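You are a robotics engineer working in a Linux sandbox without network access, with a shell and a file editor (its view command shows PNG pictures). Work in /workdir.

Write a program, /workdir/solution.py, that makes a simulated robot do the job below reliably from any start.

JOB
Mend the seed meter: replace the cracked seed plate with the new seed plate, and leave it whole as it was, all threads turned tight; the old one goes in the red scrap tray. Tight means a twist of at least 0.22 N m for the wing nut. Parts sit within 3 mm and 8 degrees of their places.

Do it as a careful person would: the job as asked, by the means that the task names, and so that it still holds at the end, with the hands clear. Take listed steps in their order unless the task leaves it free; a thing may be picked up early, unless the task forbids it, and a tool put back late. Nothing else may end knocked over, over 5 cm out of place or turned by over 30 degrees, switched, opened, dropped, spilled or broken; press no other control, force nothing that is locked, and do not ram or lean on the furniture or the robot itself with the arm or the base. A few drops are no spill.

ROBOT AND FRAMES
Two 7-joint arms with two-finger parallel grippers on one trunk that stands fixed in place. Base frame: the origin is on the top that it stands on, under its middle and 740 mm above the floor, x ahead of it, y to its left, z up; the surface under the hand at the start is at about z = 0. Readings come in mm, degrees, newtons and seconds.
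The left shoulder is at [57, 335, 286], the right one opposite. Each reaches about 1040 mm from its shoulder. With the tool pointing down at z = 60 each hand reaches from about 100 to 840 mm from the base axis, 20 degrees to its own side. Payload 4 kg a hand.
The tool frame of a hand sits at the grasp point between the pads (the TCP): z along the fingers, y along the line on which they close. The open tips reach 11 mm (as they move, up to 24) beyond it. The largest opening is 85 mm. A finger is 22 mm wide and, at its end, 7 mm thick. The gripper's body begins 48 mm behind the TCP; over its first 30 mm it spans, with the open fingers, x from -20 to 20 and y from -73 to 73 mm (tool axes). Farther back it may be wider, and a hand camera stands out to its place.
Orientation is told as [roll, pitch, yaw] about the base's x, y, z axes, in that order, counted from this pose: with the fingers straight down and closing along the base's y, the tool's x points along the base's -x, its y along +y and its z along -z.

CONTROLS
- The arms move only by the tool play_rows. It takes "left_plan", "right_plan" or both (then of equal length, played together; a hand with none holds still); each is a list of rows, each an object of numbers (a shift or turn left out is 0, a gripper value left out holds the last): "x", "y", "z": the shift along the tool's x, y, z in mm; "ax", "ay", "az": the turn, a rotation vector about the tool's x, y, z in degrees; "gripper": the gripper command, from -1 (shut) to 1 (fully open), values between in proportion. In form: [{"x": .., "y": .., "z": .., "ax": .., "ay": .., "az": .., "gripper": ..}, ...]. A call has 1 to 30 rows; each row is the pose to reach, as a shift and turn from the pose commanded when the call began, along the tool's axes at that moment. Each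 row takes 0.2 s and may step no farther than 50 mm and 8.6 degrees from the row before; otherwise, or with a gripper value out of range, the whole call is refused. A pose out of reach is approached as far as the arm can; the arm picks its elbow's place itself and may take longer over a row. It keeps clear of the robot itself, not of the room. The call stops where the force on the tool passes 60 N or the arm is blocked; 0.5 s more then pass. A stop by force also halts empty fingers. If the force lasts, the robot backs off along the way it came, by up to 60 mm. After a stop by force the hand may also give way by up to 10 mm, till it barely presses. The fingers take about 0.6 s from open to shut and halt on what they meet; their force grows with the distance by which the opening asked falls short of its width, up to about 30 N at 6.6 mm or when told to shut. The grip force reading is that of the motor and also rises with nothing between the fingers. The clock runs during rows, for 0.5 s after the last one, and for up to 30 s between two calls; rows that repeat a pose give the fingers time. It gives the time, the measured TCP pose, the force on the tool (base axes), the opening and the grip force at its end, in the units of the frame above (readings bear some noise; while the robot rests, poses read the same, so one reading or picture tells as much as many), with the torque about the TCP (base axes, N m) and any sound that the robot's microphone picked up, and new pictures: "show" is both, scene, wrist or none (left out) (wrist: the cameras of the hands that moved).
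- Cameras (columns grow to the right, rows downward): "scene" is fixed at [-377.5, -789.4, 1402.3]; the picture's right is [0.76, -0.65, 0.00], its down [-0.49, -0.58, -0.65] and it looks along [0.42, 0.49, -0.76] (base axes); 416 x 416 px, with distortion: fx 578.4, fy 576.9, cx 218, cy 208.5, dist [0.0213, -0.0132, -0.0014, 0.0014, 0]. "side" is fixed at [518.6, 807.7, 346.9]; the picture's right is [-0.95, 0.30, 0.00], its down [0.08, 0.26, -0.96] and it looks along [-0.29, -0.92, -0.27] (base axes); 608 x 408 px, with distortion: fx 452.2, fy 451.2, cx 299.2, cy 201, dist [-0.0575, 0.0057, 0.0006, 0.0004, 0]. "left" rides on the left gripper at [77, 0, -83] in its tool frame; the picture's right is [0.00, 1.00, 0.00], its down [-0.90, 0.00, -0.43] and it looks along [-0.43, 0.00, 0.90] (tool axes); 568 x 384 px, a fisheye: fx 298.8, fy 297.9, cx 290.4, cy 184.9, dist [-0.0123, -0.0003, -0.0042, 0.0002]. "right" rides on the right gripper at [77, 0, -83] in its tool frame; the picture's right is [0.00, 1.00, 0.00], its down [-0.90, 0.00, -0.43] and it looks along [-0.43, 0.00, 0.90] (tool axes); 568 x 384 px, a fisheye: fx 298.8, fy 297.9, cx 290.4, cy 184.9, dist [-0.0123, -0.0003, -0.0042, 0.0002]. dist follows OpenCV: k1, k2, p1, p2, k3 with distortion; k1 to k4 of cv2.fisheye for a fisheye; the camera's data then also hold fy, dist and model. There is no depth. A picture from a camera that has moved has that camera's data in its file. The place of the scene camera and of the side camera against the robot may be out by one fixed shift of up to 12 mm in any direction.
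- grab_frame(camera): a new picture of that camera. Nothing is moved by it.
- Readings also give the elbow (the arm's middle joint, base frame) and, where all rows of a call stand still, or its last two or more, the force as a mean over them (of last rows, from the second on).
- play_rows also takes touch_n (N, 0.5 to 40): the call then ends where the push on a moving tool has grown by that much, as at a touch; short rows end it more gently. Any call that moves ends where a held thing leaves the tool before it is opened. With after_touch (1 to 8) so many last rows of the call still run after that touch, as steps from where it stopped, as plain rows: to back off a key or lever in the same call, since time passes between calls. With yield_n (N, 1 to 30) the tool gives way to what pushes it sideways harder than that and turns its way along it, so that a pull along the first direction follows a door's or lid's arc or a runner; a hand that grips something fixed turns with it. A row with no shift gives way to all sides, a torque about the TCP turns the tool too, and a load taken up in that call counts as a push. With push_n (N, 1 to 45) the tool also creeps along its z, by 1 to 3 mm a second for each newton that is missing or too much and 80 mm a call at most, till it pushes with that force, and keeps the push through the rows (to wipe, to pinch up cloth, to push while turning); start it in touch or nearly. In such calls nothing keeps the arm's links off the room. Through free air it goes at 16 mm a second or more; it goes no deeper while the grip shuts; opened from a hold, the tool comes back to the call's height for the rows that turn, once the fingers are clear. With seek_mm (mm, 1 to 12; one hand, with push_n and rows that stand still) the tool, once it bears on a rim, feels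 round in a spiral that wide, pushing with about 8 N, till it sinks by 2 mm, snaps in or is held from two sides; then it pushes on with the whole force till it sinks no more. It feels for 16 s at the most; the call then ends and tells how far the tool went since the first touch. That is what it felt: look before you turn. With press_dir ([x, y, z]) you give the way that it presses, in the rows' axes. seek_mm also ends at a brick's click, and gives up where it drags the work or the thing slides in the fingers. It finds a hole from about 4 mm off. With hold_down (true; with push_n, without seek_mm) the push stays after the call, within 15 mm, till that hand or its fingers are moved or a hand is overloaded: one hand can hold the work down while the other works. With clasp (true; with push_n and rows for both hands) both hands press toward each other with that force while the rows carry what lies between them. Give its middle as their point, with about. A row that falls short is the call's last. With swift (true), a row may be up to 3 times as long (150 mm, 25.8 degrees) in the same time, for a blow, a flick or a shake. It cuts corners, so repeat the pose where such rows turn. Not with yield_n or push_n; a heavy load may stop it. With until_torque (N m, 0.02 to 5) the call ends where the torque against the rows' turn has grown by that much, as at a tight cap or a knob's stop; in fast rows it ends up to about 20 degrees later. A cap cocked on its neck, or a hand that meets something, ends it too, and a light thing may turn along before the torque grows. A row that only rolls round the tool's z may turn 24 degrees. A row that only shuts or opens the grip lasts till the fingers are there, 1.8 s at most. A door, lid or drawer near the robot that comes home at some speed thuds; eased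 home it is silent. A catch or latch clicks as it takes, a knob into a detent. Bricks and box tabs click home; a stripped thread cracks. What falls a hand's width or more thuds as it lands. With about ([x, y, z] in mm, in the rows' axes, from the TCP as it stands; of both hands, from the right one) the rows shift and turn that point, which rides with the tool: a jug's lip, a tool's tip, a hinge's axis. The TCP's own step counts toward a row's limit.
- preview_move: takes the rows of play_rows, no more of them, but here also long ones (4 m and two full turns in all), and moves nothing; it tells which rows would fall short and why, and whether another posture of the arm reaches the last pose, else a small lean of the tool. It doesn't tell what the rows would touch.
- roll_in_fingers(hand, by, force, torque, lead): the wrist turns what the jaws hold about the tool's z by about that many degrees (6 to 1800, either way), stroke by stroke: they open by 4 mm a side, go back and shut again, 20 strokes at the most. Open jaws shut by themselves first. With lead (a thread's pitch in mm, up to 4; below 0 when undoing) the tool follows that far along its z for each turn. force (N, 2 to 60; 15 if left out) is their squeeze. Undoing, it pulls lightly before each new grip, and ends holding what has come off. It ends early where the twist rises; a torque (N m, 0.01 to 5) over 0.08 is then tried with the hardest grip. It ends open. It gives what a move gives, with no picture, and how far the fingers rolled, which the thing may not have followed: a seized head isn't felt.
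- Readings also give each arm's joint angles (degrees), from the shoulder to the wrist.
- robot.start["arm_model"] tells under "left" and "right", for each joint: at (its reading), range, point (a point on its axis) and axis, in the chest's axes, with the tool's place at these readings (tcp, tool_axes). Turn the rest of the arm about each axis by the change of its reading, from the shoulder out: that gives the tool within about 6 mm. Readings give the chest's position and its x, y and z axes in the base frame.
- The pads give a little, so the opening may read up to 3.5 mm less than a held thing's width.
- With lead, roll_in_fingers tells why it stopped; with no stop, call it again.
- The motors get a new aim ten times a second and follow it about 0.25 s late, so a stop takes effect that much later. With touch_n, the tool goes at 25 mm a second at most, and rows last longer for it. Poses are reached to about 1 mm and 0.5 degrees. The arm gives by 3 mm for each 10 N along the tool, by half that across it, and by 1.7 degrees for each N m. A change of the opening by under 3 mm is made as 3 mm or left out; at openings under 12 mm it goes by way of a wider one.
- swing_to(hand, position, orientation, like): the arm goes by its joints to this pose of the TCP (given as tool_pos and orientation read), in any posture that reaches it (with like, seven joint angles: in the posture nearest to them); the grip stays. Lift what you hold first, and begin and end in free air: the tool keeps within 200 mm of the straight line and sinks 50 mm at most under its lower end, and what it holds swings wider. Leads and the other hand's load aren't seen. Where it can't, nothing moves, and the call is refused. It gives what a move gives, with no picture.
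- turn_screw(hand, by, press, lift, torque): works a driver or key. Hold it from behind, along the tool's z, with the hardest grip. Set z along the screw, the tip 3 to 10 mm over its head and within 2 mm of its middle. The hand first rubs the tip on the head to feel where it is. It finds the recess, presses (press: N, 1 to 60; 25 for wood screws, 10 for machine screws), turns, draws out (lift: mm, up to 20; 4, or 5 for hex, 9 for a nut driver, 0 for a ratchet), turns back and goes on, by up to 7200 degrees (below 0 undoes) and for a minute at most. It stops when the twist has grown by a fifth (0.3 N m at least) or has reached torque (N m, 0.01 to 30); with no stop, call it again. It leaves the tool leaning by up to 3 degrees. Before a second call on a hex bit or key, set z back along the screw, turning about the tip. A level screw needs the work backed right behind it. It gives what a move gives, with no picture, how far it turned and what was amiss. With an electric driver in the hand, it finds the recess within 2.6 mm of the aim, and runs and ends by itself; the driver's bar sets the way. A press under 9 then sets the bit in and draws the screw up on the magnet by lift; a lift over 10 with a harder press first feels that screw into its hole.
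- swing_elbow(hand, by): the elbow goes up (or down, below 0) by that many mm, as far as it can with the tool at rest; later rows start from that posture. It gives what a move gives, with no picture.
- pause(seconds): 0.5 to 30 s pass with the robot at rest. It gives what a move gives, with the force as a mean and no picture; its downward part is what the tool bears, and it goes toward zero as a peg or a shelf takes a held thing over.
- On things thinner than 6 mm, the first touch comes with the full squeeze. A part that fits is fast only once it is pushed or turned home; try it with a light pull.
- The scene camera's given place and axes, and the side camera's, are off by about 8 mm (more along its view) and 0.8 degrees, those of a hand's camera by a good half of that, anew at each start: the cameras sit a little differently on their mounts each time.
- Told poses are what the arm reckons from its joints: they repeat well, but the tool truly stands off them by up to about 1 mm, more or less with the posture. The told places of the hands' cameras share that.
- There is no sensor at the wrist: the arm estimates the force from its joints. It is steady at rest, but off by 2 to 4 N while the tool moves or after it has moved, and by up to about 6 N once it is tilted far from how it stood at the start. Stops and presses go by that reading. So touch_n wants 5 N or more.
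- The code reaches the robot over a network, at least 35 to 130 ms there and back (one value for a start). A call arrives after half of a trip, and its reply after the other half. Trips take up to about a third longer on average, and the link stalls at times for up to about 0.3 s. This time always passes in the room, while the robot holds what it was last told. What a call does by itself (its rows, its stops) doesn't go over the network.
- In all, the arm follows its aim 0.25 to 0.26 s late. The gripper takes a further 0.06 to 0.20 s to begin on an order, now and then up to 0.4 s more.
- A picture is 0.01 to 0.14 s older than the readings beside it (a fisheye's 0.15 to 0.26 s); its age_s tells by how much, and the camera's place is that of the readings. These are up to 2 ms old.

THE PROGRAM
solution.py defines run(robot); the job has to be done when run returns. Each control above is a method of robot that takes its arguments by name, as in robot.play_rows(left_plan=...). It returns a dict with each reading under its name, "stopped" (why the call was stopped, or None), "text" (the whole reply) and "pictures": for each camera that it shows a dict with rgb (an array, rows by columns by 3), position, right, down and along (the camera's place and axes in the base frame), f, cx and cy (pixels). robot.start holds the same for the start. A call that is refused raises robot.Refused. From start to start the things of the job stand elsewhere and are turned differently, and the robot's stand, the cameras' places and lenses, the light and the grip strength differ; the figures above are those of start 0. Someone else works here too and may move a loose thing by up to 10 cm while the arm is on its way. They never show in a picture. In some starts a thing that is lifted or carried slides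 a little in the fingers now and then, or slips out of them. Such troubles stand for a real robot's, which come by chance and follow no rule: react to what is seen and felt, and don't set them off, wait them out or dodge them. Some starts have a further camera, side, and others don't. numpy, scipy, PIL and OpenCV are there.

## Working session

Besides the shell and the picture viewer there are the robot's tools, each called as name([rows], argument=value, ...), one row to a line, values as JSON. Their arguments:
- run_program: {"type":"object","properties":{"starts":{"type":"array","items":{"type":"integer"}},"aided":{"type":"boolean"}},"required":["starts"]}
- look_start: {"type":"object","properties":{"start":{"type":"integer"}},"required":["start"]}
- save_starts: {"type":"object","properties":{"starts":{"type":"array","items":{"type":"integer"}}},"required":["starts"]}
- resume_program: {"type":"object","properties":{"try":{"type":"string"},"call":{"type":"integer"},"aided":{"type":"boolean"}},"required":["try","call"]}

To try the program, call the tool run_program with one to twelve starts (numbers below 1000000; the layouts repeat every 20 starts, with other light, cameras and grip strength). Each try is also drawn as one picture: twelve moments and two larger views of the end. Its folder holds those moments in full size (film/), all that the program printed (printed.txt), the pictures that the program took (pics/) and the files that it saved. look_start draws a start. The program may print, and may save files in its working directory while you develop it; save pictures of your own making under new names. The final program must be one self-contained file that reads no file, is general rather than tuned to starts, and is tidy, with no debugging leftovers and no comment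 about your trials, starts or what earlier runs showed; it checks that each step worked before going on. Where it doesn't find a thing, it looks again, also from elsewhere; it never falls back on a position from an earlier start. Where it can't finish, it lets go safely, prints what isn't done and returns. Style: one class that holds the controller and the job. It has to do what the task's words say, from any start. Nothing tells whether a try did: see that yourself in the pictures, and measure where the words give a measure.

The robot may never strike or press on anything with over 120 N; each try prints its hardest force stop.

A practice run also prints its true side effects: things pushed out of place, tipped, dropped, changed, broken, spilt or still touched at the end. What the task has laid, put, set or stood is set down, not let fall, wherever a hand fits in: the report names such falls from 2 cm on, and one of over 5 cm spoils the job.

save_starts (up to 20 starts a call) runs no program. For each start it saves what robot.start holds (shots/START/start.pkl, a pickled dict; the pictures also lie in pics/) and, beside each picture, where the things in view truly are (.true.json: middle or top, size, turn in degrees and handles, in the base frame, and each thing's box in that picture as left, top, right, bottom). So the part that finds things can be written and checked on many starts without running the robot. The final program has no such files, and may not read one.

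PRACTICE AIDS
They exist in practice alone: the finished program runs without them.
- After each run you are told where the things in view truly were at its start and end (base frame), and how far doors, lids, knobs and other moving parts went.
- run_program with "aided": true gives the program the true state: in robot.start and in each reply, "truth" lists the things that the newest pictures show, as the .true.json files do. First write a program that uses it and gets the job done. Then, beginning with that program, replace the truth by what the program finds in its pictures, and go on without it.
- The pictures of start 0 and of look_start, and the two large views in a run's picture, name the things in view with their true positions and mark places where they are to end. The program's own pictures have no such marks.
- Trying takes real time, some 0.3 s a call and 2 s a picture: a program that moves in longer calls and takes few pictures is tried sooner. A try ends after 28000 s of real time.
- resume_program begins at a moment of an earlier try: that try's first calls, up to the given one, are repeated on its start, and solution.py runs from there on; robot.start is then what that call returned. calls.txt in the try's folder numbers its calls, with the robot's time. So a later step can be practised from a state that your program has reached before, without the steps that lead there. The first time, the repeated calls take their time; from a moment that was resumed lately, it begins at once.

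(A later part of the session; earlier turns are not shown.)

run_program(starts=[1,2,3,4,5,8,11,12,15,17], aided=true)

```text
start 1: the program ran to its end; ended at 66 s after 46 calls; force stops 0; side effects: none; picture: runs/009_start1/film.png
truly, at the start (base frame, mm): seed plate middle [240.0, 218.0, 11.0], turned -43.0 degrees; cut-off brush middle [354.0, 0.0, 51.0], turned -90.0 degrees; hub cone middle [290.0, 0.0, 68.0], turned -90.0 degrees; wing nut middle [290.0, 0.0, 89.0], turned -90.0 degrees; cracked seed plate middle [290.0, 0.0, 47.0], turned -90.0 degrees; red scrap tray top [310.0, -290.0, 4.0], turned -90.0 degrees; leaflet middle [562.0, -122.0, 133.0], turned -90.0 degrees; red scrap tray middle [310.0, -290.0, 13.0], turned -90.0 degrees; oil bottle middle [665.0, -500.0, 109.0], turned -84.0 degrees
truly, at the end (base frame, mm): seed plate middle [241.0, 219.0, 11.0], turned -43.0 degrees; cut-off brush middle [327.0, -148.0, 8.0], turned -90.0 degrees; hub cone middle [290.0, 0.0, 68.0], turned -90.0 degrees; wing nut middle [290.0, 0.0, 89.0], turned -90.0 degrees; cracked seed plate middle [290.0, 0.0, 47.0], turned -90.0 degrees; red scrap tray top [310.0, -290.0, 4.0], turned -90.0 degrees; oil bottle middle [654.0, 620.0, 109.0], turned -113.0 degrees
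grip         t 24.3 rel [13.5  0.  16.4] at [354.0, 0.0, 51.0] yaw -90.0 tilt 0 w 51.8 gf 27.0 None []
lift         t 25.8 rel [13.4 -0.1 16.4] at [355.0, 0.0, 84.0] yaw -90.0 tilt 0 w 51.8 gf 27.6 None []
carry        t 27.3 rel [12.5 -0.3 16.1] at [328.0, -148.0, 83.0] yaw -90.0 tilt 0 w 51.8 gf 28.3 None []
low          t 28.6 rel [13.1  0.1 16.4] at [327.0, -148.0, 24.0] yaw -90.0 tilt 1 w 51.8 gf 27.7 None []
down         t 30.7 rel [13.2  0.5 15.9] at [327.0, -148.0, 9.0] yaw -90.0 tilt 0 w 51.8 gf 28.3 stopped in row 5 (left hand): the force on the tool changed by as much as was asked; the commanded pose now lies on the row's line, as far along as the tool got []
left         t 33.4 rel [ 12.7   0.2 142. ] at [327.0, -148.0, 8.0] yaw -90.0 tilt 3 w 72.0 gf 0.1 None []
SHORT right [290.0, 0.0, 140] 17 None [18.1, 86.6, -120.0, 106.8, 77.1, 117.3, 175.1]
above        t 50.2 rel [-30.6   0.6 139.3] at [240.0, 218.0, 11.0] yaw -43.0 tilt 0 w 60.2 gf 0.0 None []
near         t 51.8 rel [-0.   0.  66.5] at [240.0, 218.0, 11.0] yaw -43.0 tilt 0 w 60.2 gf 0.1 None []
grip         t 54.8 rel [-1.1  0.6 22.3] at [239.0, 219.0, 11.0] yaw -43.0 tilt 0 w 38.4 gf 27.6 None []
lift         t 56.6 rel [-1.5  0.2 22.1] at [240.0, 220.0, 136.0] yaw -43.0 tilt 0 w 38.4 gf 27.2 None []
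over         t 58.8 rel [-1.5  0.3 22.3] at [290.0, 1.0, 136.0] yaw -43.0 tilt 0 w 38.4 gf 27.8 None []
back         t 60.6 rel [-0.7  0.4 22.3] at [240.0, 220.0, 136.0] yaw -43.0 tilt 0 w 38.4 gf 27.6 None []
low          t 61.8 rel [-0.9 -0.4 22.8] at [241.0, 219.0, 21.0] yaw -43.0 tilt 0 w 38.4 gf 27.5 None []
left         t 66.0 rel [ -1.2  -0.7 122.6] at [241.0, 219.0, 11.0] yaw -43.0 tilt 0 w 59.5 gf 0.1 None []
real 131

start 2: the program did not end by itself; ended at 18543 s after 22504 calls; force stops 0; side effects: none; picture: runs/009_start2/film.png
truly, at the start (base frame, mm): seed plate middle [242.0, 229.0, 11.0], turned 110.0 degrees; cut-off brush middle [354.0, 0.0, 51.0], turned -90.0 degrees; hub cone middle [290.0, 0.0, 68.0], turned -90.0 degrees; wing nut middle [290.0, 0.0, 89.0], turned -90.0 degrees; cracked seed plate middle [290.0, 0.0, 47.0], turned -90.0 degrees; red scrap tray top [310.0, -290.0, 4.0], turned -90.0 degrees; leaflet middle [592.0, -61.0, 133.0], turned -84.0 degrees; red scrap tray middle [310.0, -290.0, 13.0], turned -90.0 degrees
truly, at the end (base frame, mm): seed plate middle [242.0, 229.0, 11.0], turned 110.0 degrees; cut-off brush middle [328.0, -148.0, 8.0], turned -90.0 degrees; hub cone middle [290.0, 0.0, 68.0], turned -90.0 degrees; wing nut middle [290.0, 0.0, 89.0], turned -90.0 degrees; cracked seed plate middle [290.0, 0.0, 47.0], turned -90.0 degrees; red scrap tray top [310.0, -290.0, 4.0], turned -90.0 degrees; leaflet middle [592.0, -61.0, 133.0], turned -84.0 degrees; red scrap tray middle [310.0, -290.0, 13.0], turned -90.0 degrees; oil bottle middle [654.0, 620.0, 109.0], turned -113.0 degrees
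grip         t 24.6 rel [13.9 -0.3 16. ] at [354.0, 0.0, 51.0] yaw -90.0 tilt 0 w 52.0 gf 34.0 None []
lift         t 26.0 rel [13.6  0.1 15.9] at [355.0, 0.0, 84.0] yaw -90.0 tilt 1 w 52.0 gf 33.6 None []
carry        t 27.7 rel [13.8 -0.1 16.4] at [325.0, -148.0, 83.0] yaw -90.0 tilt 1 w 52.0 gf 33.3 None []
low          t 29.0 rel [12.6  0.1 16.5] at [327.0, -148.0, 24.0] yaw -90.0 tilt 0 w 52.0 gf 33.3 None []
down         t 31.0 rel [13.8  0.1 16. ] at [327.0, -148.0, 9.0] yaw -90.0 tilt 0 w 52.0 gf 34.0 stopped in row 5 (left hand): the force on the tool changed by as much as was asked; the commanded pose now lies on the row's line, as far along as the tool got []
left         t 33.9 rel [ 11.5  -0.5 142. ] at [328.0, -148.0, 8.0] yaw -90.0 tilt 3 w 72.0 gf 0.0 None []
SHORT right [290.0, 0.0, 200] 47 None [175.3, -38.9, 93.2, 106.3, 40.5, 75.1, 141.6]
SHORT right [290.0, 0.0, 140] 97 None [175.6, -38.0, 94.7, 106.3, 39.8, 74.1, 144.6]
SHORT right [np.float64(232.6497393368864), np.float64(200.49434046488608), 150] 253 None [175.6, -39.9, 92.7, 106.4, 41.5, 75.2, 142.5]
above        t 47.5 rel [-185.7  187.2  221.2] at [242.0, 229.0, 11.0] yaw 110.0 tilt 0 w 60.0 gf 0.1 None []
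SHORT right [242. 229.  78.] 306 None [175.6, -39.8, 92.7, 106.4, 41.5, 75.2, 142.5]
near         t 48.4 rel [-185.6  187.3  221.2] at [242.0, 229.0, 11.0] yaw 110.0 tilt 0 w 60.0 gf 0.1 None []
SHORT right [242. 229.  33.] 331 None [175.6, -39.8, 92.7, 106.4, 41.5, 75.2, 142.5]
grip         t 50.8 rel [-185.6  187.3  221.2] at [242.0, 229.0, 11.0] yaw 110.0 tilt 0 w 0.0 gf 26.9 None []
SHORT right [242. 229. 158.] 274 None [175.4, -38.6, 93.9, 106.7, 40.5, 73.7, 143.8]
lift         t 51.6 rel [-182.7  186.6  223.3] at [242.0, 229.0, 11.0] yaw 110.0 tilt 0 w 0.0 gf 26.9 None []
SHORT right [290.   0. 158.] 77 None [175.4, -38.8, 93.8, 106.8, 40.7, 73.6, 144.1]
over         t 52.5 rel [-184.4  184.5  222.5] at [242.0, 229.0, 11.0] yaw 110.0 tilt 0 w 0.0 gf 27.2 None []
SHORT right [242. 229. 158.] 274 None [175.4, -38.7, 93.8, 106.8, 40.7, 73.6, 144.1]
back         t 53.5 rel [-184.3  184.9  222.3] at [242.0, 229.0, 11.0] yaw 110.0 tilt 0 w 0.0 gf 26.4 None []
SHORT right [242. 229.  43.] 322 None [175.5, -38.8, 93.9, 106.7, 40.8, 73.4, 143.8]
low          t 54.3 rel [-179.8  184.6  224.1] at [242.0, 229.0, 11.0] yaw 110.0 tilt 0 w 0.0 gf 27.1 None []

start 3: the program did not end by itself; ended at 18046 s after 23374 calls; force stops 0; side effects: none; picture: runs/009_start3/film.png
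truly, at the start (base frame, mm): seed plate middle [129.0, 171.0, 11.0], turned -16.0 degrees; cut-off brush middle [354.0, -50.0, 51.0], turned -90.0 degrees; hub cone middle [290.0, -50.0, 68.0], turned -90.0 degrees; wing nut middle [290.0, -50.0, 89.0], turned -90.0 degrees; cracked seed plate middle [290.0, -50.0, 47.0], turned -90.0 degrees; red scrap tray top [310.0, -340.0, 4.0], turned -90.0 degrees; red scrap tray middle [310.0, -340.0, 13.0], turned -90.0 degrees; leaflet middle [572.0, -138.0, 133.0], turned -78.0 degrees
truly, at the end (base frame, mm): seed plate middle [129.0, 171.0, 11.0], turned -16.0 degrees; cut-off brush middle [327.0, -199.0, 8.0], turned -90.0 degrees; hub cone middle [290.0, -50.0, 68.0], turned -90.0 degrees; wing nut middle [290.0, -50.0, 89.0], turned -90.0 degrees; cracked seed plate middle [290.0, -50.0, 47.0], turned -90.0 degrees; red scrap tray top [310.0, -340.0, 4.0], turned -90.0 degrees; leaflet middle [572.0, -138.0, 133.0], turned -78.0 degrees; oil bottle middle [654.0, 570.0, 109.0], turned -113.0 degrees
grip         t 22.7 rel [12.4 -0.8 16.4] at [355.0, -51.0, 51.0] yaw -90.0 tilt 0 w 52.0 gf 39.6 None []
lift         t 24.1 rel [12.9 -0.2 15.6] at [355.0, -50.0, 84.0] yaw -90.0 tilt 0 w 52.0 gf 39.6 None []
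carry        t 25.6 rel [12.9 -0.9 16.2] at [328.0, -199.0, 83.0] yaw -90.0 tilt 0 w 52.0 gf 39.2 None []
low          t 26.7 rel [12.6 -0.1 16.3] at [327.0, -198.0, 25.0] yaw -90.0 tilt 0 w 52.0 gf 39.7 None []
down         t 28.6 rel [12.9 -0.2 15.9] at [327.0, -199.0, 9.0] yaw -90.0 tilt 0 w 52.0 gf 39.8 stopped in row 5 (left hand): the force on the tool changed by as much as was asked; the commanded pose now lies on the row's line, as far along as the tool got []
left         t 31.4 rel [ 12.4  -1.7 142.4] at [327.0, -199.0, 8.0] yaw -90.0 tilt 3 w 71.5 gf 0.0 None []
SHORT right [290.0, -50.0, 140] 31 None [175.3, -54.7, 84.8, 116.2, 56.0, 78.4, 175.4]
SHORT right [np.float64(124.77379520342187), np.float64(141.29917184627035), 150] 253 None [175.5, -53.8, 85.6, 116.2, 55.5, 77.3, 175.1]
above        t 45.2 rel [-252.2   99.   162.9] at [129.0, 171.0, 11.0] yaw -16.0 tilt 0 w 60.0 gf 0.1 None []
SHORT right [129. 171.  78.] 287 None [175.3, -53.0, 86.4, 116.2, 54.8, 76.0, 175.5]
near         t 46.0 rel [-249.    99.7  164.9] at [129.0, 171.0, 11.0] yaw -16.0 tilt 0 w 60.0 gf 0.1 None []
SHORT right [129. 171.  33.] 302 None [175.3, -52.2, 87.0, 116.6, 54.8, 74.8, 175.4]
grip         t 48.3 rel [-246.4  100.3  164.6] at [129.0, 171.0, 11.0] yaw -16.0 tilt 0 w 0.0 gf 24.7 None []
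SHORT right [129. 171. 158.] 268 None [175.7, -52.0, 87.1, 116.6, 54.7, 74.6, 174.8]
lift         t 49.0 rel [-243.9  101.4  164.3] at [129.0, 171.0, 11.0] yaw -16.0 tilt 0 w 0.0 gf 24.8 None []
SHORT right [290. -50. 158.] 8 None [175.4, -48.9, 91.0, 116.6, 52.7, 70.9, 169.4]
over         t 50.1 rel [-229.   140.   159.5] at [129.0, 171.0, 11.0] yaw -16.0 tilt 0 w 0.0 gf 24.2 None []
SHORT right [129. 171. 158.] 270 None [175.4, -48.7, 91.1, 116.8, 53.0, 70.5, 168.7]
back         t 50.9 rel [-224.6  144.1  160.1] at [129.0, 171.0, 11.0] yaw -16.0 tilt 0 w 0.0 gf 25.3 None []
SHORT right [129. 171.  43.] 297 None [175.5, -48.8, 91.2, 116.6, 53.1, 70.5, 168.8]
low          t 51.7 rel [-224.2  145.   159.9] at [129.0, 171.0, 11.0] yaw -16.0 tilt 0 w 0.0 gf 24.8 None []

start 4: the program ran to its end; ended at 67 s after 46 calls; force stops 0; side effects: none; picture: runs/009_start4/film.png
truly, at the start (base frame, mm): seed plate middle [72.0, 144.0, 11.0], turned 119.0 degrees; cut-off brush middle [304.0, -50.0, 51.0], turned -90.0 degrees; hub cone middle [240.0, -50.0, 68.0], turned -90.0 degrees; wing nut middle [240.0, -50.0, 89.0], turned -90.0 degrees; cracked seed plate middle [240.0, -50.0, 47.0], turned -90.0 degrees; red scrap tray top [260.0, -340.0, 4.0], turned -90.0 degrees; leaflet middle [515.0, -56.0, 133.0], turned -77.0 degrees; oil bottle middle [615.0, -550.0, 109.0], turned -84.0 degrees; squeeze bottle middle [592.0, -670.0, 86.0], turned -71.0 degrees; red scrap tray middle [260.0, -340.0, 13.0], turned -90.0 degrees
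truly, at the end (base frame, mm): seed plate middle [73.0, 144.0, 11.0], turned 119.0 degrees; cut-off brush middle [276.0, -198.0, 8.0], turned -90.0 degrees; hub cone middle [240.0, -50.0, 68.0], turned -90.0 degrees; wing nut middle [240.0, -50.0, 89.0], turned -90.0 degrees; cracked seed plate middle [240.0, -50.0, 47.0], turned -90.0 degrees; red scrap tray top [260.0, -340.0, 4.0], turned -90.0 degrees; oil bottle middle [604.0, 570.0, 109.0], turned -113.0 degrees
grip         t 22.7 rel [14.2 -0.2 16.2] at [304.0, -50.0, 51.0] yaw -90.0 tilt 0 w 52.0 gf 25.5 None []
lift         t 24.1 rel [14.4  0.8 15.8] at [304.0, -50.0, 84.0] yaw -90.0 tilt 0 w 52.0 gf 25.6 None []
carry        t 25.6 rel [14.3  0.7 16.4] at [275.0, -197.0, 83.0] yaw -90.0 tilt 0 w 52.0 gf 26.2 None []
low          t 26.8 rel [14.3  0.1 16.4] at [276.0, -198.0, 24.0] yaw -89.0 tilt 0 w 52.0 gf 25.5 None []
down         t 28.8 rel [14.5  0.5 16.2] at [276.0, -198.0, 9.0] yaw -90.0 tilt 0 w 52.0 gf 26.0 stopped in row 5 (left hand): the force on the tool changed by as much as was asked; the commanded pose now lies on the row's line, as far along as the tool got []
left         t 31.5 rel [ 14.4   0.2 142.3] at [276.0, -198.0, 8.0] yaw -90.0 tilt 3 w 72.0 gf 0.1 None []
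above        t 50.0 rel [-30.1  -0.7 139.6] at [72.0, 144.0, 11.0] yaw 119.0 tilt 0 w 60.1 gf 0.0 None []
near         t 51.5 rel [ 0.   0.  67.2] at [72.0, 144.0, 11.0] yaw 119.0 tilt 0 w 60.1 gf 0.0 None []
grip         t 54.2 rel [-0.1 -0.4 21.7] at [72.0, 144.0, 11.0] yaw 119.0 tilt 0 w 33.5 gf 25.6 None []
lift         t 56.2 rel [ 0.1  0.1 22.6] at [72.0, 144.0, 136.0] yaw 119.0 tilt 0 w 33.5 gf 26.1 None []
over         t 58.4 rel [ 0.2 -0.4 21.5] at [240.0, -50.0, 136.0] yaw 119.0 tilt 0 w 33.5 gf 25.6 None []
back         t 61.0 rel [ 0.5 -0.6 21.9] at [73.0, 143.0, 137.0] yaw 119.0 tilt 0 w 33.5 gf 25.8 None []
low          t 62.2 rel [ 0.6  0.3 21.6] at [71.0, 143.0, 21.0] yaw 119.0 tilt 0 w 33.5 gf 25.5 None []
left         t 66.6 rel [  0.3  -1.9 121.2] at [73.0, 144.0, 11.0] yaw 119.0 tilt 0 w 60.1 gf 0.0 None []
real 136

start 5: the program ran to its end; ended at 54 s after 51 calls; force stops 0; side effects: none; picture: runs/009_start5/film.png
truly, at the start (base frame, mm): seed plate middle [328.0, 414.0, 11.0], turned 171.0 degrees; cut-off brush middle [355.0, 50.0, 51.0], turned -90.0 degrees; hub cone middle [290.0, 50.0, 68.0], turned -90.0 degrees; wing nut middle [290.0, 50.0, 89.0], turned -90.0 degrees; cracked seed plate middle [290.0, 50.0, 47.0], turned -90.0 degrees; red scrap tray top [310.0, -240.0, 4.0], turned -90.0 degrees; leaflet middle [548.0, -14.0, 133.0], turned -97.0 degrees; red scrap tray middle [310.0, -240.0, 13.0], turned -90.0 degrees
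truly, at the end (base frame, mm): seed plate middle [327.0, 414.0, 11.0], turned 166.0 degrees; cut-off brush middle [337.0, 87.0, 50.0], turned -48.0 degrees; hub cone middle [290.0, 50.0, 68.0], turned -90.0 degrees; wing nut middle [290.0, 50.0, 89.0], turned -90.0 degrees; cracked seed plate middle [290.0, 50.0, 47.0], turned -90.0 degrees; red scrap tray top [310.0, -240.0, 4.0], turned -90.0 degrees; oil bottle middle [654.0, 670.0, 109.0], turned -113.0 degrees; squeeze bottle middle [642.0, -570.0, 86.0], turned -71.0 degrees
SHORT left [290.0, 50.0, 140] 31 None [175.6, -42.9, 97.0, 115.6, 47.4, 66.7, 40.4]
SHORT left [290.0, 50.0, 140] 23 None [175.1, -48.7, 91.9, 116.8, 52.8, 70.6, 2.0]
grip         t 20.6 rel [14.7  0.5 16.8] at [355.0, 51.0, 51.0] yaw -90.0 tilt 1 w 51.8 gf 30.2 None []
SHORT left [np.float64(368.0), np.float64(50.0), 100] 27 None [175.4, -72.0, 91.9, 112.2, 73.7, 81.5, 73.7]
lift         t 21.4 rel [14.6 -0.3 17.1] at [354.0, 50.0, 56.0] yaw -90.0 tilt 1 w 51.8 gf 30.0 None []
SHORT left [np.float64(340.0), np.float64(-98.0), 100] 153 None [175.3, -72.5, 91.1, 112.0, 73.9, 82.3, 73.7]
carry        t 22.2 rel [14.4 -0.3 15.9] at [354.0, 50.0, 58.0] yaw -90.0 tilt 1 w 51.8 gf 29.7 None []
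SHORT left [np.float64(340.0), np.float64(-98.0), 40] 154 None [175.2, -72.5, 91.1, 112.3, 74.3, 82.0, 73.5]
low          t 23.0 rel [14.7 -0.4 16.7] at [355.0, 49.0, 57.0] yaw -90.0 tilt 0 w 51.8 gf 29.5 None []
down         t 32.7 rel [14.6 -0.  16.5] at [355.0, 49.0, 54.0] yaw -89.0 tilt 1 w 51.8 gf 30.5 stopped in row 3 (left hand): the force on the tool changed by as much as was asked; the commanded pose now lies on the row's line, as far along as the tool got []
SHORT left [np.float64(340.0), np.float64(-98.0), 150] 168 None [175.4, -70.6, 93.9, 111.2, 72.4, 79.0, 74.3]
left         t 34.9 rel [16.5  1.9 20.4] at [354.0, 49.0, 51.0] yaw -89.0 tilt 3 w 72.0 gf 0.1 None []
above        t 37.5 rel [-3.310e+01  1.000e-01  1.384e+02] at [328.0, 414.0, 11.0] yaw 171.0 tilt 0 w 60.2 gf 0.0 None []
near         t 38.9 rel [ 0.3  0.5 67. ] at [328.0, 414.0, 11.0] yaw 171.0 tilt 0 w 60.2 gf 0.0 None []
grip         t 41.1 rel [ 0.6 -0.3 22.1] at [328.0, 414.0, 11.0] yaw 166.0 tilt 0 w 33.6 gf 30.2 None []
lift         t 42.8 rel [ 1.   0.3 21.9] at [327.0, 414.0, 136.0] yaw 166.0 tilt 1 w 33.6 gf 29.7 None []
over         t 46.5 rel [ 1.  -0.7 22.2] at [291.0, 51.0, 138.0] yaw 166.0 tilt 1 w 33.6 gf 29.6 None []
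back         t 48.8 rel [ 1.4  0.4 21.8] at [326.0, 412.0, 137.0] yaw 166.0 tilt 0 w 33.6 gf 30.5 None []
low          t 50.0 rel [ 1.6 -0.1 21.6] at [327.0, 414.0, 21.0] yaw 166.0 tilt 1 w 33.6 gf 29.5 None []
left         t 53.8 rel [  0.6  -0.4 122.3] at [327.0, 414.0, 11.0] yaw 166.0 tilt 0 w 60.2 gf 0.0 None []
real 126

start 8: the program did not end by itself; ended at 18179 s after 22732 calls; force stops 0; side effects: none; picture: runs/009_start8/film.png
truly, at the start (base frame, mm): seed plate middle [217.0, 417.0, 11.0], turned -12.0 degrees; cut-off brush middle [354.0, 100.0, 51.0], turned -90.0 degrees; hub cone middle [290.0, 100.0, 68.0], turned -90.0 degrees; wing nut middle [290.0, 100.0, 89.0], turned -90.0 degrees; cracked seed plate middle [290.0, 100.0, 47.0], turned -90.0 degrees; red scrap tray top [310.0, -190.0, 4.0], turned -90.0 degrees; leaflet middle [579.0, 122.0, 133.0], turned -84.0 degrees; red scrap tray middle [310.0, -190.0, 13.0], turned -90.0 degrees
truly, at the end (base frame, mm): seed plate middle [217.0, 417.0, 11.0], turned -12.0 degrees; cut-off brush middle [327.0, -49.0, 8.0], turned -90.0 degrees; hub cone middle [290.0, 100.0, 68.0], turned -90.0 degrees; wing nut middle [290.0, 100.0, 89.0], turned -90.0 degrees; cracked seed plate middle [290.0, 100.0, 47.0], turned -90.0 degrees; red scrap tray top [310.0, -190.0, 4.0], turned -90.0 degrees; leaflet middle [579.0, 122.0, 133.0], turned -84.0 degrees; red scrap tray middle [310.0, -190.0, 13.0], turned -90.0 degrees
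18.8 rel [12.8 -0.1 15.7] at [355.0, 100.0, 51.0] yaw -90.0 tilt 0 w 51.9 gf 39.1 None []
lift         t 20.2 rel [13.3  0.2 16. ] at [355.0, 100.0, 84.0] yaw -90.0 tilt 0 w 51.9 gf 39.6 None []
carry        t 21.8 rel [13.8 -0.1 16.2] at [325.0, -48.0, 84.0] yaw -90.0 tilt 1 w 51.9 gf 39.5 None []
low          t 23.0 rel [13.1 -0.  15.1] at [327.0, -47.0, 24.0] yaw -90.0 tilt 1 w 51.9 gf 39.4 None []
down         t 24.7 rel [12.7 -0.1 15.7] at [327.0, -49.0, 9.0] yaw -90.0 tilt 1 w 51.9 gf 39.7 stopped in row 4 (left hand): the force on the tool changed by as much as was asked; the commanded pose now lies on the row's line, as far along as the tool got []
left         t 27.3 rel [ 12.9  -1.5 141.7] at [327.0, -49.0, 8.0] yaw -90.0 tilt 3 w 71.7 gf 0.1 None []
SHORT right [290.0, 100.0, 200] 149 None [175.6, -37.5, 90.9, 98.1, 37.9, 82.9, 137.5]
SHORT right [290.0, 100.0, 140] 186 None [175.5, -35.5, 93.4, 98.3, 35.9, 80.7, 140.7]
SHORT right [np.float64(210.75677066605425), np.float64(387.65682213045494), 150] 441 None [175.4, -35.5, 93.4, 98.3, 36.0, 80.7, 140.7]
above        t 40.1 rel [-264.6  359.1  272.2] at [217.0, 417.0, 11.0] yaw -12.0 tilt 0 w 60.0 gf 0.1 None []
SHORT right [216.13266832 412.9235411   77.6353595 ] 487 None [175.8, -35.0, 94.4, 97.9, 35.5, 80.4, 141.5]
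near         t 41.0 rel [-262.7  359.5  272.2] at [217.0, 417.0, 11.0] yaw -12.0 tilt 0 w 60.3 gf 0.0 None []
SHORT right [216.13266832 412.9235411   32.6353595 ] 506 None [175.2, -34.9, 93.9, 98.6, 35.5, 79.4, 141.2]
grip         t 43.1 rel [-259.7  355.7  276. ] at [217.0, 417.0, 11.0] yaw -12.0 tilt 0 w 0.0 gf 24.5 None []
SHORT right [216.13266832 412.9235411  157.6353595 ] 457 None [175.7, -35.1, 94.2, 98.2, 35.7, 79.5, 141.2]
lift         t 43.9 rel [-257.6  355.   276. ] at [217.0, 417.0, 11.0] yaw -12.0 tilt 0 w 0.0 gf 24.8 None []
SHORT right [289.13266832  95.9235411  157.6353595 ] 165 None [175.8, -35.1, 94.3, 98.5, 36.1, 79.0, 141.0]
over         t 44.8 rel [-253.1  355.1  276.7] at [217.0, 417.0, 11.0] yaw -12.0 tilt 0 w 0.0 gf 24.6 None []
SHORT right [216.13266832 412.9235411  157.6353595 ] 454 None [175.2, -35.1, 93.8, 98.9, 36.1, 78.2, 140.9]
back         t 46.0 rel [-249.2  352.3  281.7] at [217.0, 417.0, 11.0] yaw -12.0 tilt 0 w 0.0 gf 25.1 None []
SHORT right [216.13266832 412.9235411   42.6353595 ] 496 None [175.4, -35.2, 94.0, 98.6, 36.3, 78.3, 141.0]
low          t 46.8 rel [-247.6  352.6  281.7] at [217.0, 417.0, 11.0] yaw -12.0 tilt 0 w 0.0 gf 24.8 None []

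start 11: the program ran to its end; ended at 49 s after 40 calls; force stops 0; side effects: none; picture: runs/009_start11/film.png
truly, at the start (base frame, mm): seed plate middle [244.0, 153.0, 11.0], turned -173.0 degrees; cut-off brush middle [254.0, -50.0, 51.0], turned -90.0 degrees; hub cone middle [190.0, -50.0, 68.0], turned -90.0 degrees; wing nut middle [190.0, -50.0, 89.0], turned -90.0 degrees; cracked seed plate middle [190.0, -50.0, 47.0], turned -90.0 degrees; red scrap tray top [210.0, -340.0, 4.0], turned -90.0 degrees; leaflet middle [472.0, -166.0, 133.0], turned -101.0 degrees; red scrap tray middle [210.0, -340.0, 13.0], turned -90.0 degrees; oil bottle middle [565.0, -550.0, 109.0], turned -84.0 degrees
truly, at the end (base frame, mm): seed plate middle [244.0, 153.0, 11.0], turned -173.0 degrees; cut-off brush middle [228.0, -198.0, 8.0], turned -90.0 degrees; hub cone middle [190.0, -50.0, 68.0], turned -90.0 degrees; wing nut middle [190.0, -50.0, 89.0], turned -90.0 degrees; cracked seed plate middle [190.0, -50.0, 47.0], turned -90.0 degrees; red scrap tray top [210.0, -340.0, 4.0], turned -90.0 degrees; oil bottle middle [565.0, -550.0, 109.0], turned -84.0 degrees; leaflet middle [472.0, -166.0, 133.0], turned -101.0 degrees; squeeze bottle middle [542.0, -670.0, 86.0], turned -71.0 degrees
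grip         t 22.0 rel [13.3 -0.3 16.2] at [254.0, -50.0, 51.0] yaw -90.0 tilt 0 w 52.0 gf 29.8 None []
lift         t 23.3 rel [12.9  0.1 16.1] at [255.0, -50.0, 84.0] yaw -90.0 tilt 0 w 52.0 gf 29.8 None []
carry        t 25.5 rel [13.2  0.4 15.9] at [228.0, -197.0, 84.0] yaw -90.0 tilt 1 w 52.0 gf 29.6 None []
low          t 27.4 rel [12.8 -0.  16.1] at [226.0, -199.0, 25.0] yaw -90.0 tilt 0 w 52.0 gf 29.9 None []
down         t 29.2 rel [12.5  0.4 16. ] at [228.0, -198.0, 9.0] yaw -90.0 tilt 0 w 52.0 gf 29.7 stopped in row 5 (left hand): the force on the tool changed by as much as was asked; the commanded pose now lies on the row's line, as far along as the tool got []
left         t 31.9 rel [ 10.8  -0.4 142.3] at [228.0, -198.0, 8.0] yaw -90.0 tilt 3 w 72.1 gf 0.0 None []
above        t 34.7 rel [-29.6  -0.9 137.9] at [244.0, 153.0, 11.0] yaw -173.0 tilt 0 w 59.8 gf 0.0 None []
near         t 36.1 rel [-0.3  0.9 67.3] at [244.0, 153.0, 11.0] yaw -173.0 tilt 0 w 59.8 gf 0.1 None []
grip         t 38.9 rel [ 0.8  0.4 22.4] at [245.0, 154.0, 11.0] yaw -173.0 tilt 0 w 38.4 gf 29.9 None []
lift         t 40.7 rel [ 0.3  0.4 22.1] at [243.0, 153.0, 135.0] yaw -173.0 tilt 0 w 38.4 gf 29.6 None []
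over         t 42.7 rel [ 0.9 -0.3 22.1] at [190.0, -50.0, 137.0] yaw -173.0 tilt 0 w 38.4 gf 30.0 None []
back         t 44.5 rel [ 1.2 -0.3 23. ] at [243.0, 154.0, 136.0] yaw -173.0 tilt 1 w 38.4 gf 29.8 None []
low          t 45.7 rel [ 1.   0.7 22.2] at [244.0, 154.0, 20.0] yaw -173.0 tilt 0 w 38.4 gf 29.8 None []
left         t 49.3 rel [ -0.6   0.9 122.3] at [244.0, 153.0, 11.0] yaw -173.0 tilt 0 w 60.5 gf 0.1 None []
real 104

start 12: the program ran to its end; ended at 502 s after 625 calls; force stops 0; side effects: none; picture: runs/009_start12/film.png
truly, at the start (base frame, mm): seed plate middle [14.0, 147.0, 11.0], turned -21.0 degrees; cut-off brush middle [305.0, 100.0, 51.0], turned -90.0 degrees; hub cone middle [240.0, 100.0, 68.0], turned -90.0 degrees; wing nut middle [240.0, 100.0, 89.0], turned -90.0 degrees; cracked seed plate middle [240.0, 100.0, 47.0], turned -90.0 degrees; red scrap tray top [260.0, -190.0, 4.0], turned -90.0 degrees; leaflet middle [491.0, -24.0, 133.0], turned -95.0 degrees; red scrap tray middle [260.0, -190.0, 13.0], turned -90.0 degrees; oil bottle middle [604.0, 720.0, 109.0], turned -113.0 degrees
truly, at the end (base frame, mm): seed plate middle [-4.0, 149.0, 11.0], turned -19.0 degrees; cut-off brush middle [277.0, -49.0, 8.0], turned -90.0 degrees; hub cone middle [240.0, 100.0, 68.0], turned -90.0 degrees; wing nut middle [240.0, 100.0, 89.0], turned -90.0 degrees; cracked seed plate middle [240.0, 100.0, 47.0], turned -90.0 degrees; red scrap tray top [260.0, -190.0, 4.0], turned -90.0 degrees; red scrap tray middle [260.0, -190.0, 13.0], turned -90.0 degrees; oil bottle middle [604.0, 720.0, 109.0], turned -113.0 degrees
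w 51.9 gf 23.7 None []
SHORT left [np.float64(290.0), np.float64(-48.0), 100] 6 None [103.3, 72.8, 97.5, 106.4, -71.2, 92.4, -175.7]
carry        t 20.4 rel [13.3  0.1 16. ] at [278.0, -42.0, 84.0] yaw -89.0 tilt 1 w 51.9 gf 23.8 None []
low          t 21.6 rel [13.3 -0.7 15.8] at [277.0, -48.0, 24.0] yaw -90.0 tilt 0 w 51.9 gf 23.9 None []
down         t 23.2 rel [13.2  0.2 15.3] at [277.0, -48.0, 9.0] yaw -90.0 tilt 1 w 51.9 gf 23.6 stopped in row 4 (left hand): the force on the tool changed by as much as was asked; the commanded pose now lies on the row's line, as far along as the tool got []
SHORT left [np.float64(290.0), np.float64(-48.0), 150] 118 None [102.9, 76.2, 88.5, 108.5, -77.4, 84.4, -175.0]
left         t 25.1 rel [13.1 -0.5 24.5] at [277.0, -49.0, 8.0] yaw -90.0 tilt 3 w 71.9 gf 0.0 None []
SHORT right [240.0, 100.0, 200] 151 None [175.9, -31.7, 93.8, 101.4, 32.3, 78.1, 139.2]
SHORT right [240.0, 100.0, 140] 187 None [175.5, -30.2, 95.4, 101.8, 30.7, 76.4, 141.7]
SHORT right [np.float64(16.665761555331013), np.float64(117.11867279838262), 150] 319 None [175.5, -30.0, 95.1, 102.2, 31.0, 76.0, 141.6]
above        t 37.6 rel [ 47.2 306.7 265.8] at [14.0, 147.0, 11.0] yaw -21.0 tilt 0 w 60.0 gf 0.1 None []
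SHORT right [ 14. 147.  78.] 367 None [175.6, -32.1, 92.6, 102.4, 33.2, 77.1, 139.0]
near         t 38.4 rel [ 48.  304.9 265.2] at [14.0, 147.0, 11.0] yaw -21.0 tilt 0 w 60.0 gf 0.1 None []
SHORT right [ 14. 147.  33.] 393 None [175.5, -32.0, 92.6, 102.5, 33.1, 77.0, 138.9]
grip         t 40.4 rel [ 46.7 304.5 265.2] at [14.0, 147.0, 11.0] yaw -21.0 tilt 0 w 0.0 gf 14.6 None []
SHORT right [ 14. 147. 158.] 330 None [175.2, -31.5, 93.0, 102.8, 32.5, 76.3, 139.9]
lift         t 41.1 rel [ 45.3 302.9 266.1] at [14.0, 147.0, 11.0] yaw -21.0 tilt 0 w 0.0 gf 15.0 None []
SHORT right [240. 100. 158.] 170 None [175.6, -30.4, 94.6, 102.7, 31.4, 75.5, 141.2]
over         t 41.9 rel [ 46.2 301.8 265.8] at [14.0, 147.0, 11.0] yaw -21.0 tilt 0 w 0.0 gf 15.1 None []
SHORT right [ 14. 147. 158.] 328 None [175.8, -30.5, 94.4, 102.7, 31.5, 75.6, 141.4]
back         t 42.8 rel [ 43.2 301.  265.7] at [14.0, 147.0, 11.0] yaw -21.0 tilt 0 w 0.0 gf 15.0 None []
SHORT right [ 14. 147.  43.] 383 None [175.3, -30.4, 94.0, 103.2, 31.6, 74.9, 141.3]
low          t 43.5 rel [ 45.8 300.6 265.2] at [14.0, 147.0, 11.0] yaw -21.0 tilt 0 w 0.0 gf 14.9 None []
left         t 501.8 rel [ -3.3  18.1 122.5] at [-4.0, 149.0, 11.0] yaw -19.0 tilt 0 w 60.3 gf 0.0 None []
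real 876

start 15: the program ran to its end; ended at 65 s after 46 calls; force stops 0; side effects: none; picture: runs/009_start15/film.png
truly, at the start (base frame, mm): seed plate middle [199.0, 173.0, 11.0], turned 8.0 degrees; cut-off brush middle [254.0, -100.0, 51.0], turned -90.0 degrees; hub cone middle [190.0, -100.0, 68.0], turned -90.0 degrees; wing nut middle [190.0, -100.0, 89.0], turned -90.0 degrees; cracked seed plate middle [190.0, -100.0, 47.0], turned -90.0 degrees; red scrap tray top [210.0, -390.0, 4.0], turned -90.0 degrees; leaflet middle [501.0, -38.0, 133.0], turned -88.0 degrees; oil bottle middle [565.0, -600.0, 109.0], turned -84.0 degrees; red scrap tray middle [210.0, -390.0, 13.0], turned -90.0 degrees; squeeze bottle middle [541.0, -720.0, 86.0], turned -71.0 degrees
truly, at the end (base frame, mm): seed plate middle [199.0, 173.0, 11.0], turned 7.0 degrees; cut-off brush middle [227.0, -248.0, 8.0], turned -90.0 degrees; hub cone middle [190.0, -100.0, 68.0], turned -90.0 degrees; wing nut middle [190.0, -100.0, 89.0], turned -90.0 degrees; cracked seed plate middle [190.0, -100.0, 47.0], turned -90.0 degrees; red scrap tray top [210.0, -390.0, 4.0], turned -90.0 degrees; leaflet middle [501.0, -38.0, 133.0], turned -88.0 degrees; oil bottle middle [554.0, 520.0, 109.0], turned -113.0 degrees
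grip         t 22.0 rel [13.  -0.4 16. ] at [255.0, -100.0, 51.0] yaw -90.0 tilt 0 w 52.0 gf 39.5 None []
lift         t 23.4 rel [13.5 -0.3 15.6] at [254.0, -100.0, 84.0] yaw -90.0 tilt 1 w 52.0 gf 39.3 None []
carry        t 24.9 rel [13.9 -0.7 15.7] at [227.0, -249.0, 84.0] yaw -89.0 tilt 0 w 52.0 gf 40.1 None []
low          t 26.1 rel [14.1 -0.8 15.5] at [226.0, -249.0, 25.0] yaw -90.0 tilt 0 w 52.0 gf 39.4 None []
down         t 28.0 rel [13.8 -1.2 15.7] at [226.0, -249.0, 9.0] yaw -90.0 tilt 0 w 52.0 gf 39.2 stopped in row 5 (left hand): the force on the tool changed by as much as was asked; the commanded pose now lies on the row's line, as far along as the tool got []
left         t 30.6 rel [ 1.260e+01 -1.000e-01  1.425e+02] at [227.0, -248.0, 8.0] yaw -90.0 tilt 3 w 72.0 gf 0.1 None []
above        t 50.0 rel [-3.040e+01  1.000e-01  1.392e+02] at [199.0, 173.0, 11.0] yaw 8.0 tilt 0 w 60.0 gf 0.1 None []
near         t 51.5 rel [-0.2  0.5 67.1] at [199.0, 173.0, 11.0] yaw 8.0 tilt 0 w 60.0 gf 0.1 None []
grip         t 54.1 rel [-0.4 -0.4 21.9] at [199.0, 173.0, 11.0] yaw 8.0 tilt 0 w 38.4 gf 40.1 None []
lift         t 56.1 rel [-0.3  0.3 22.4] at [199.0, 173.0, 136.0] yaw 7.0 tilt 0 w 38.4 gf 39.6 None []
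over         t 58.3 rel [-0.6  0.2 22.2] at [190.0, -99.0, 134.0] yaw 7.0 tilt 1 w 38.4 gf 40.2 None []
back         t 60.2 rel [ 0.1 -0.1 21.9] at [198.0, 173.0, 136.0] yaw 8.0 tilt 0 w 38.4 gf 39.7 None []
low          t 61.4 rel [-0.8  0.3 21.8] at [200.0, 174.0, 22.0] yaw 7.0 tilt 0 w 38.4 gf 39.6 None []
left         t 65.3 rel [  0.2  -0.4 122.2] at [199.0, 173.0, 11.0] yaw 7.0 tilt 0 w 60.4 gf 0.2 None []
real 136

start 17: the program ran to its end; ended at 60 s after 47 calls; force stops 0; side effects: none; picture: runs/009_start17/film.png
truly, at the start (base frame, mm): seed plate middle [230.0, 419.0, 11.0], turned -161.0 degrees; cut-off brush middle [255.0, 50.0, 51.0], turned -90.0 degrees; hub cone middle [190.0, 50.0, 68.0], turned -90.0 degrees; wing nut middle [190.0, 50.0, 89.0], turned -90.0 degrees; cracked seed plate middle [190.0, 50.0, 47.0], turned -90.0 degrees; red scrap tray top [210.0, -240.0, 4.0], turned -90.0 degrees; leaflet middle [449.0, 12.0, 133.0], turned -100.0 degrees; oil bottle middle [554.0, 670.0, 109.0], turned -113.0 degrees
truly, at the end (base frame, mm): seed plate middle [230.0, 419.0, 11.0], turned -161.0 degrees; cut-off brush middle [266.0, -63.0, 14.0], turned 173.0 degrees; hub cone middle [190.0, 50.0, 68.0], turned -90.0 degrees; wing nut middle [190.0, 50.0, 89.0], turned -90.0 degrees; cracked seed plate middle [190.0, 50.0, 47.0], turned -90.0 degrees; red scrap tray top [210.0, -240.0, 4.0], turned -90.0 degrees; oil bottle middle [554.0, 670.0, 109.0], turned -113.0 degrees
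SHORT left [330, 80, 450] 110 None [68.2, 24.5, 79.2, 70.9, -23.5, 117.2, -175.6]
SHORT left [190.0, 50.0, 200] 78 None [116.9, 43.2, 111.8, 113.4, -39.3, 90.6, -175.2]
SHORT left [190.0, 50.0, 140] 130 None [116.8, 43.1, 111.8, 113.4, -39.3, 90.7, -175.1]
SHORT left [190.0, 50.0, 140] 130 None [116.8, 43.1, 111.8, 113.4, -39.3, 90.7, -175.1]
SHORT left [np.float64(268.0), np.float64(50.0), 130] 125 None [116.2, 43.5, 109.9, 114.3, -40.2, 88.7, -175.5]
grip         t 17.9 rel [12.9  0.1 16. ] at [255.0, 50.0, 51.0] yaw -90.0 tilt 0 w 52.0 gf 25.2 None []
lift         t 19.2 rel [12.3  0.3 16. ] at [256.0, 50.0, 84.0] yaw -90.0 tilt 1 w 52.0 gf 25.7 None []
SHORT left [np.float64(240.0), np.float64(-98.0), 100] 136 None [106.2, 56.0, 87.7, 121.5, -60.8, 71.2, -170.6]
carry        t 20.1 rel [13.   0.  16.1] at [252.0, 36.0, 84.0] yaw -90.0 tilt 1 w 52.0 gf 25.9 None []
SHORT left [np.float64(240.0), np.float64(-98.0), 40] 149 None [106.2, 56.0, 87.7, 121.5, -60.8, 71.2, -170.6]
low          t 20.9 rel [13.1  0.  16.2] at [252.0, 36.0, 84.0] yaw -90.0 tilt 1 w 52.0 gf 25.6 None []
down         t 23.3 rel [13.  -0.2 15.4] at [249.0, 17.0, 74.0] yaw -90.0 tilt 1 w 52.0 gf 25.7 None []
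SHORT left [np.float64(240.0), np.float64(-98.0), 150] 132 None [106.0, 54.2, 81.7, 119.6, -60.5, 66.9, -175.5]
left         t 25.3 rel [ -3.4 -80.5  75.1] at [266.0, -63.0, 14.0] yaw 173.0 tilt 169 w 72.0 gf 0.1 None []
SHORT right [190.0, 50.0, 140] 5 None [34.0, 88.2, -119.5, 108.0, 78.2, 117.3, 175.2]
above        t 41.7 rel [ -4.   -0.5 142.5] at [230.0, 419.0, 11.0] yaw -161.0 tilt 0 w 60.0 gf 0.1 None []
near         t 43.2 rel [ 9.1  0.1 66. ] at [230.0, 419.0, 11.0] yaw -161.0 tilt 0 w 60.0 gf 0.0 None []
grip         t 46.1 rel [-0.5  0.5 21.9] at [229.0, 419.0, 11.0] yaw -161.0 tilt 0 w 38.8 gf 25.9 None []
lift         t 48.1 rel [-0.7  0.6 22.2] at [230.0, 419.0, 136.0] yaw -162.0 tilt 0 w 38.8 gf 26.4 None []
over         t 51.3 rel [-0.3  0.  22.6] at [190.0, 50.0, 135.0] yaw -162.0 tilt 0 w 38.8 gf 25.4 None []
back         t 54.1 rel [-0.3  0.2 22.1] at [229.0, 420.0, 137.0] yaw -161.0 tilt 0 w 38.8 gf 26.1 None []
low          t 55.4 rel [-0.6  0.6 21.8] at [229.0, 419.0, 22.0] yaw -161.0 tilt 0 w 38.8 gf 26.2 None []
left         t 59.4 rel [ 18.2  -0.6 120.5] at [230.0, 419.0, 11.0] yaw -161.0 tilt 0 w 60.0 gf 0.0 None []
real 139
```

```bash
cd /workdir; ls runs
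```

```text
002_start0
003_start0
004_start0
005_start0
006_start0
007_start0
008_start0
009_start1
009_start11
009_start12
009_start15
009_start17
009_start2
009_start3
009_start4
009_start5
009_start8
```

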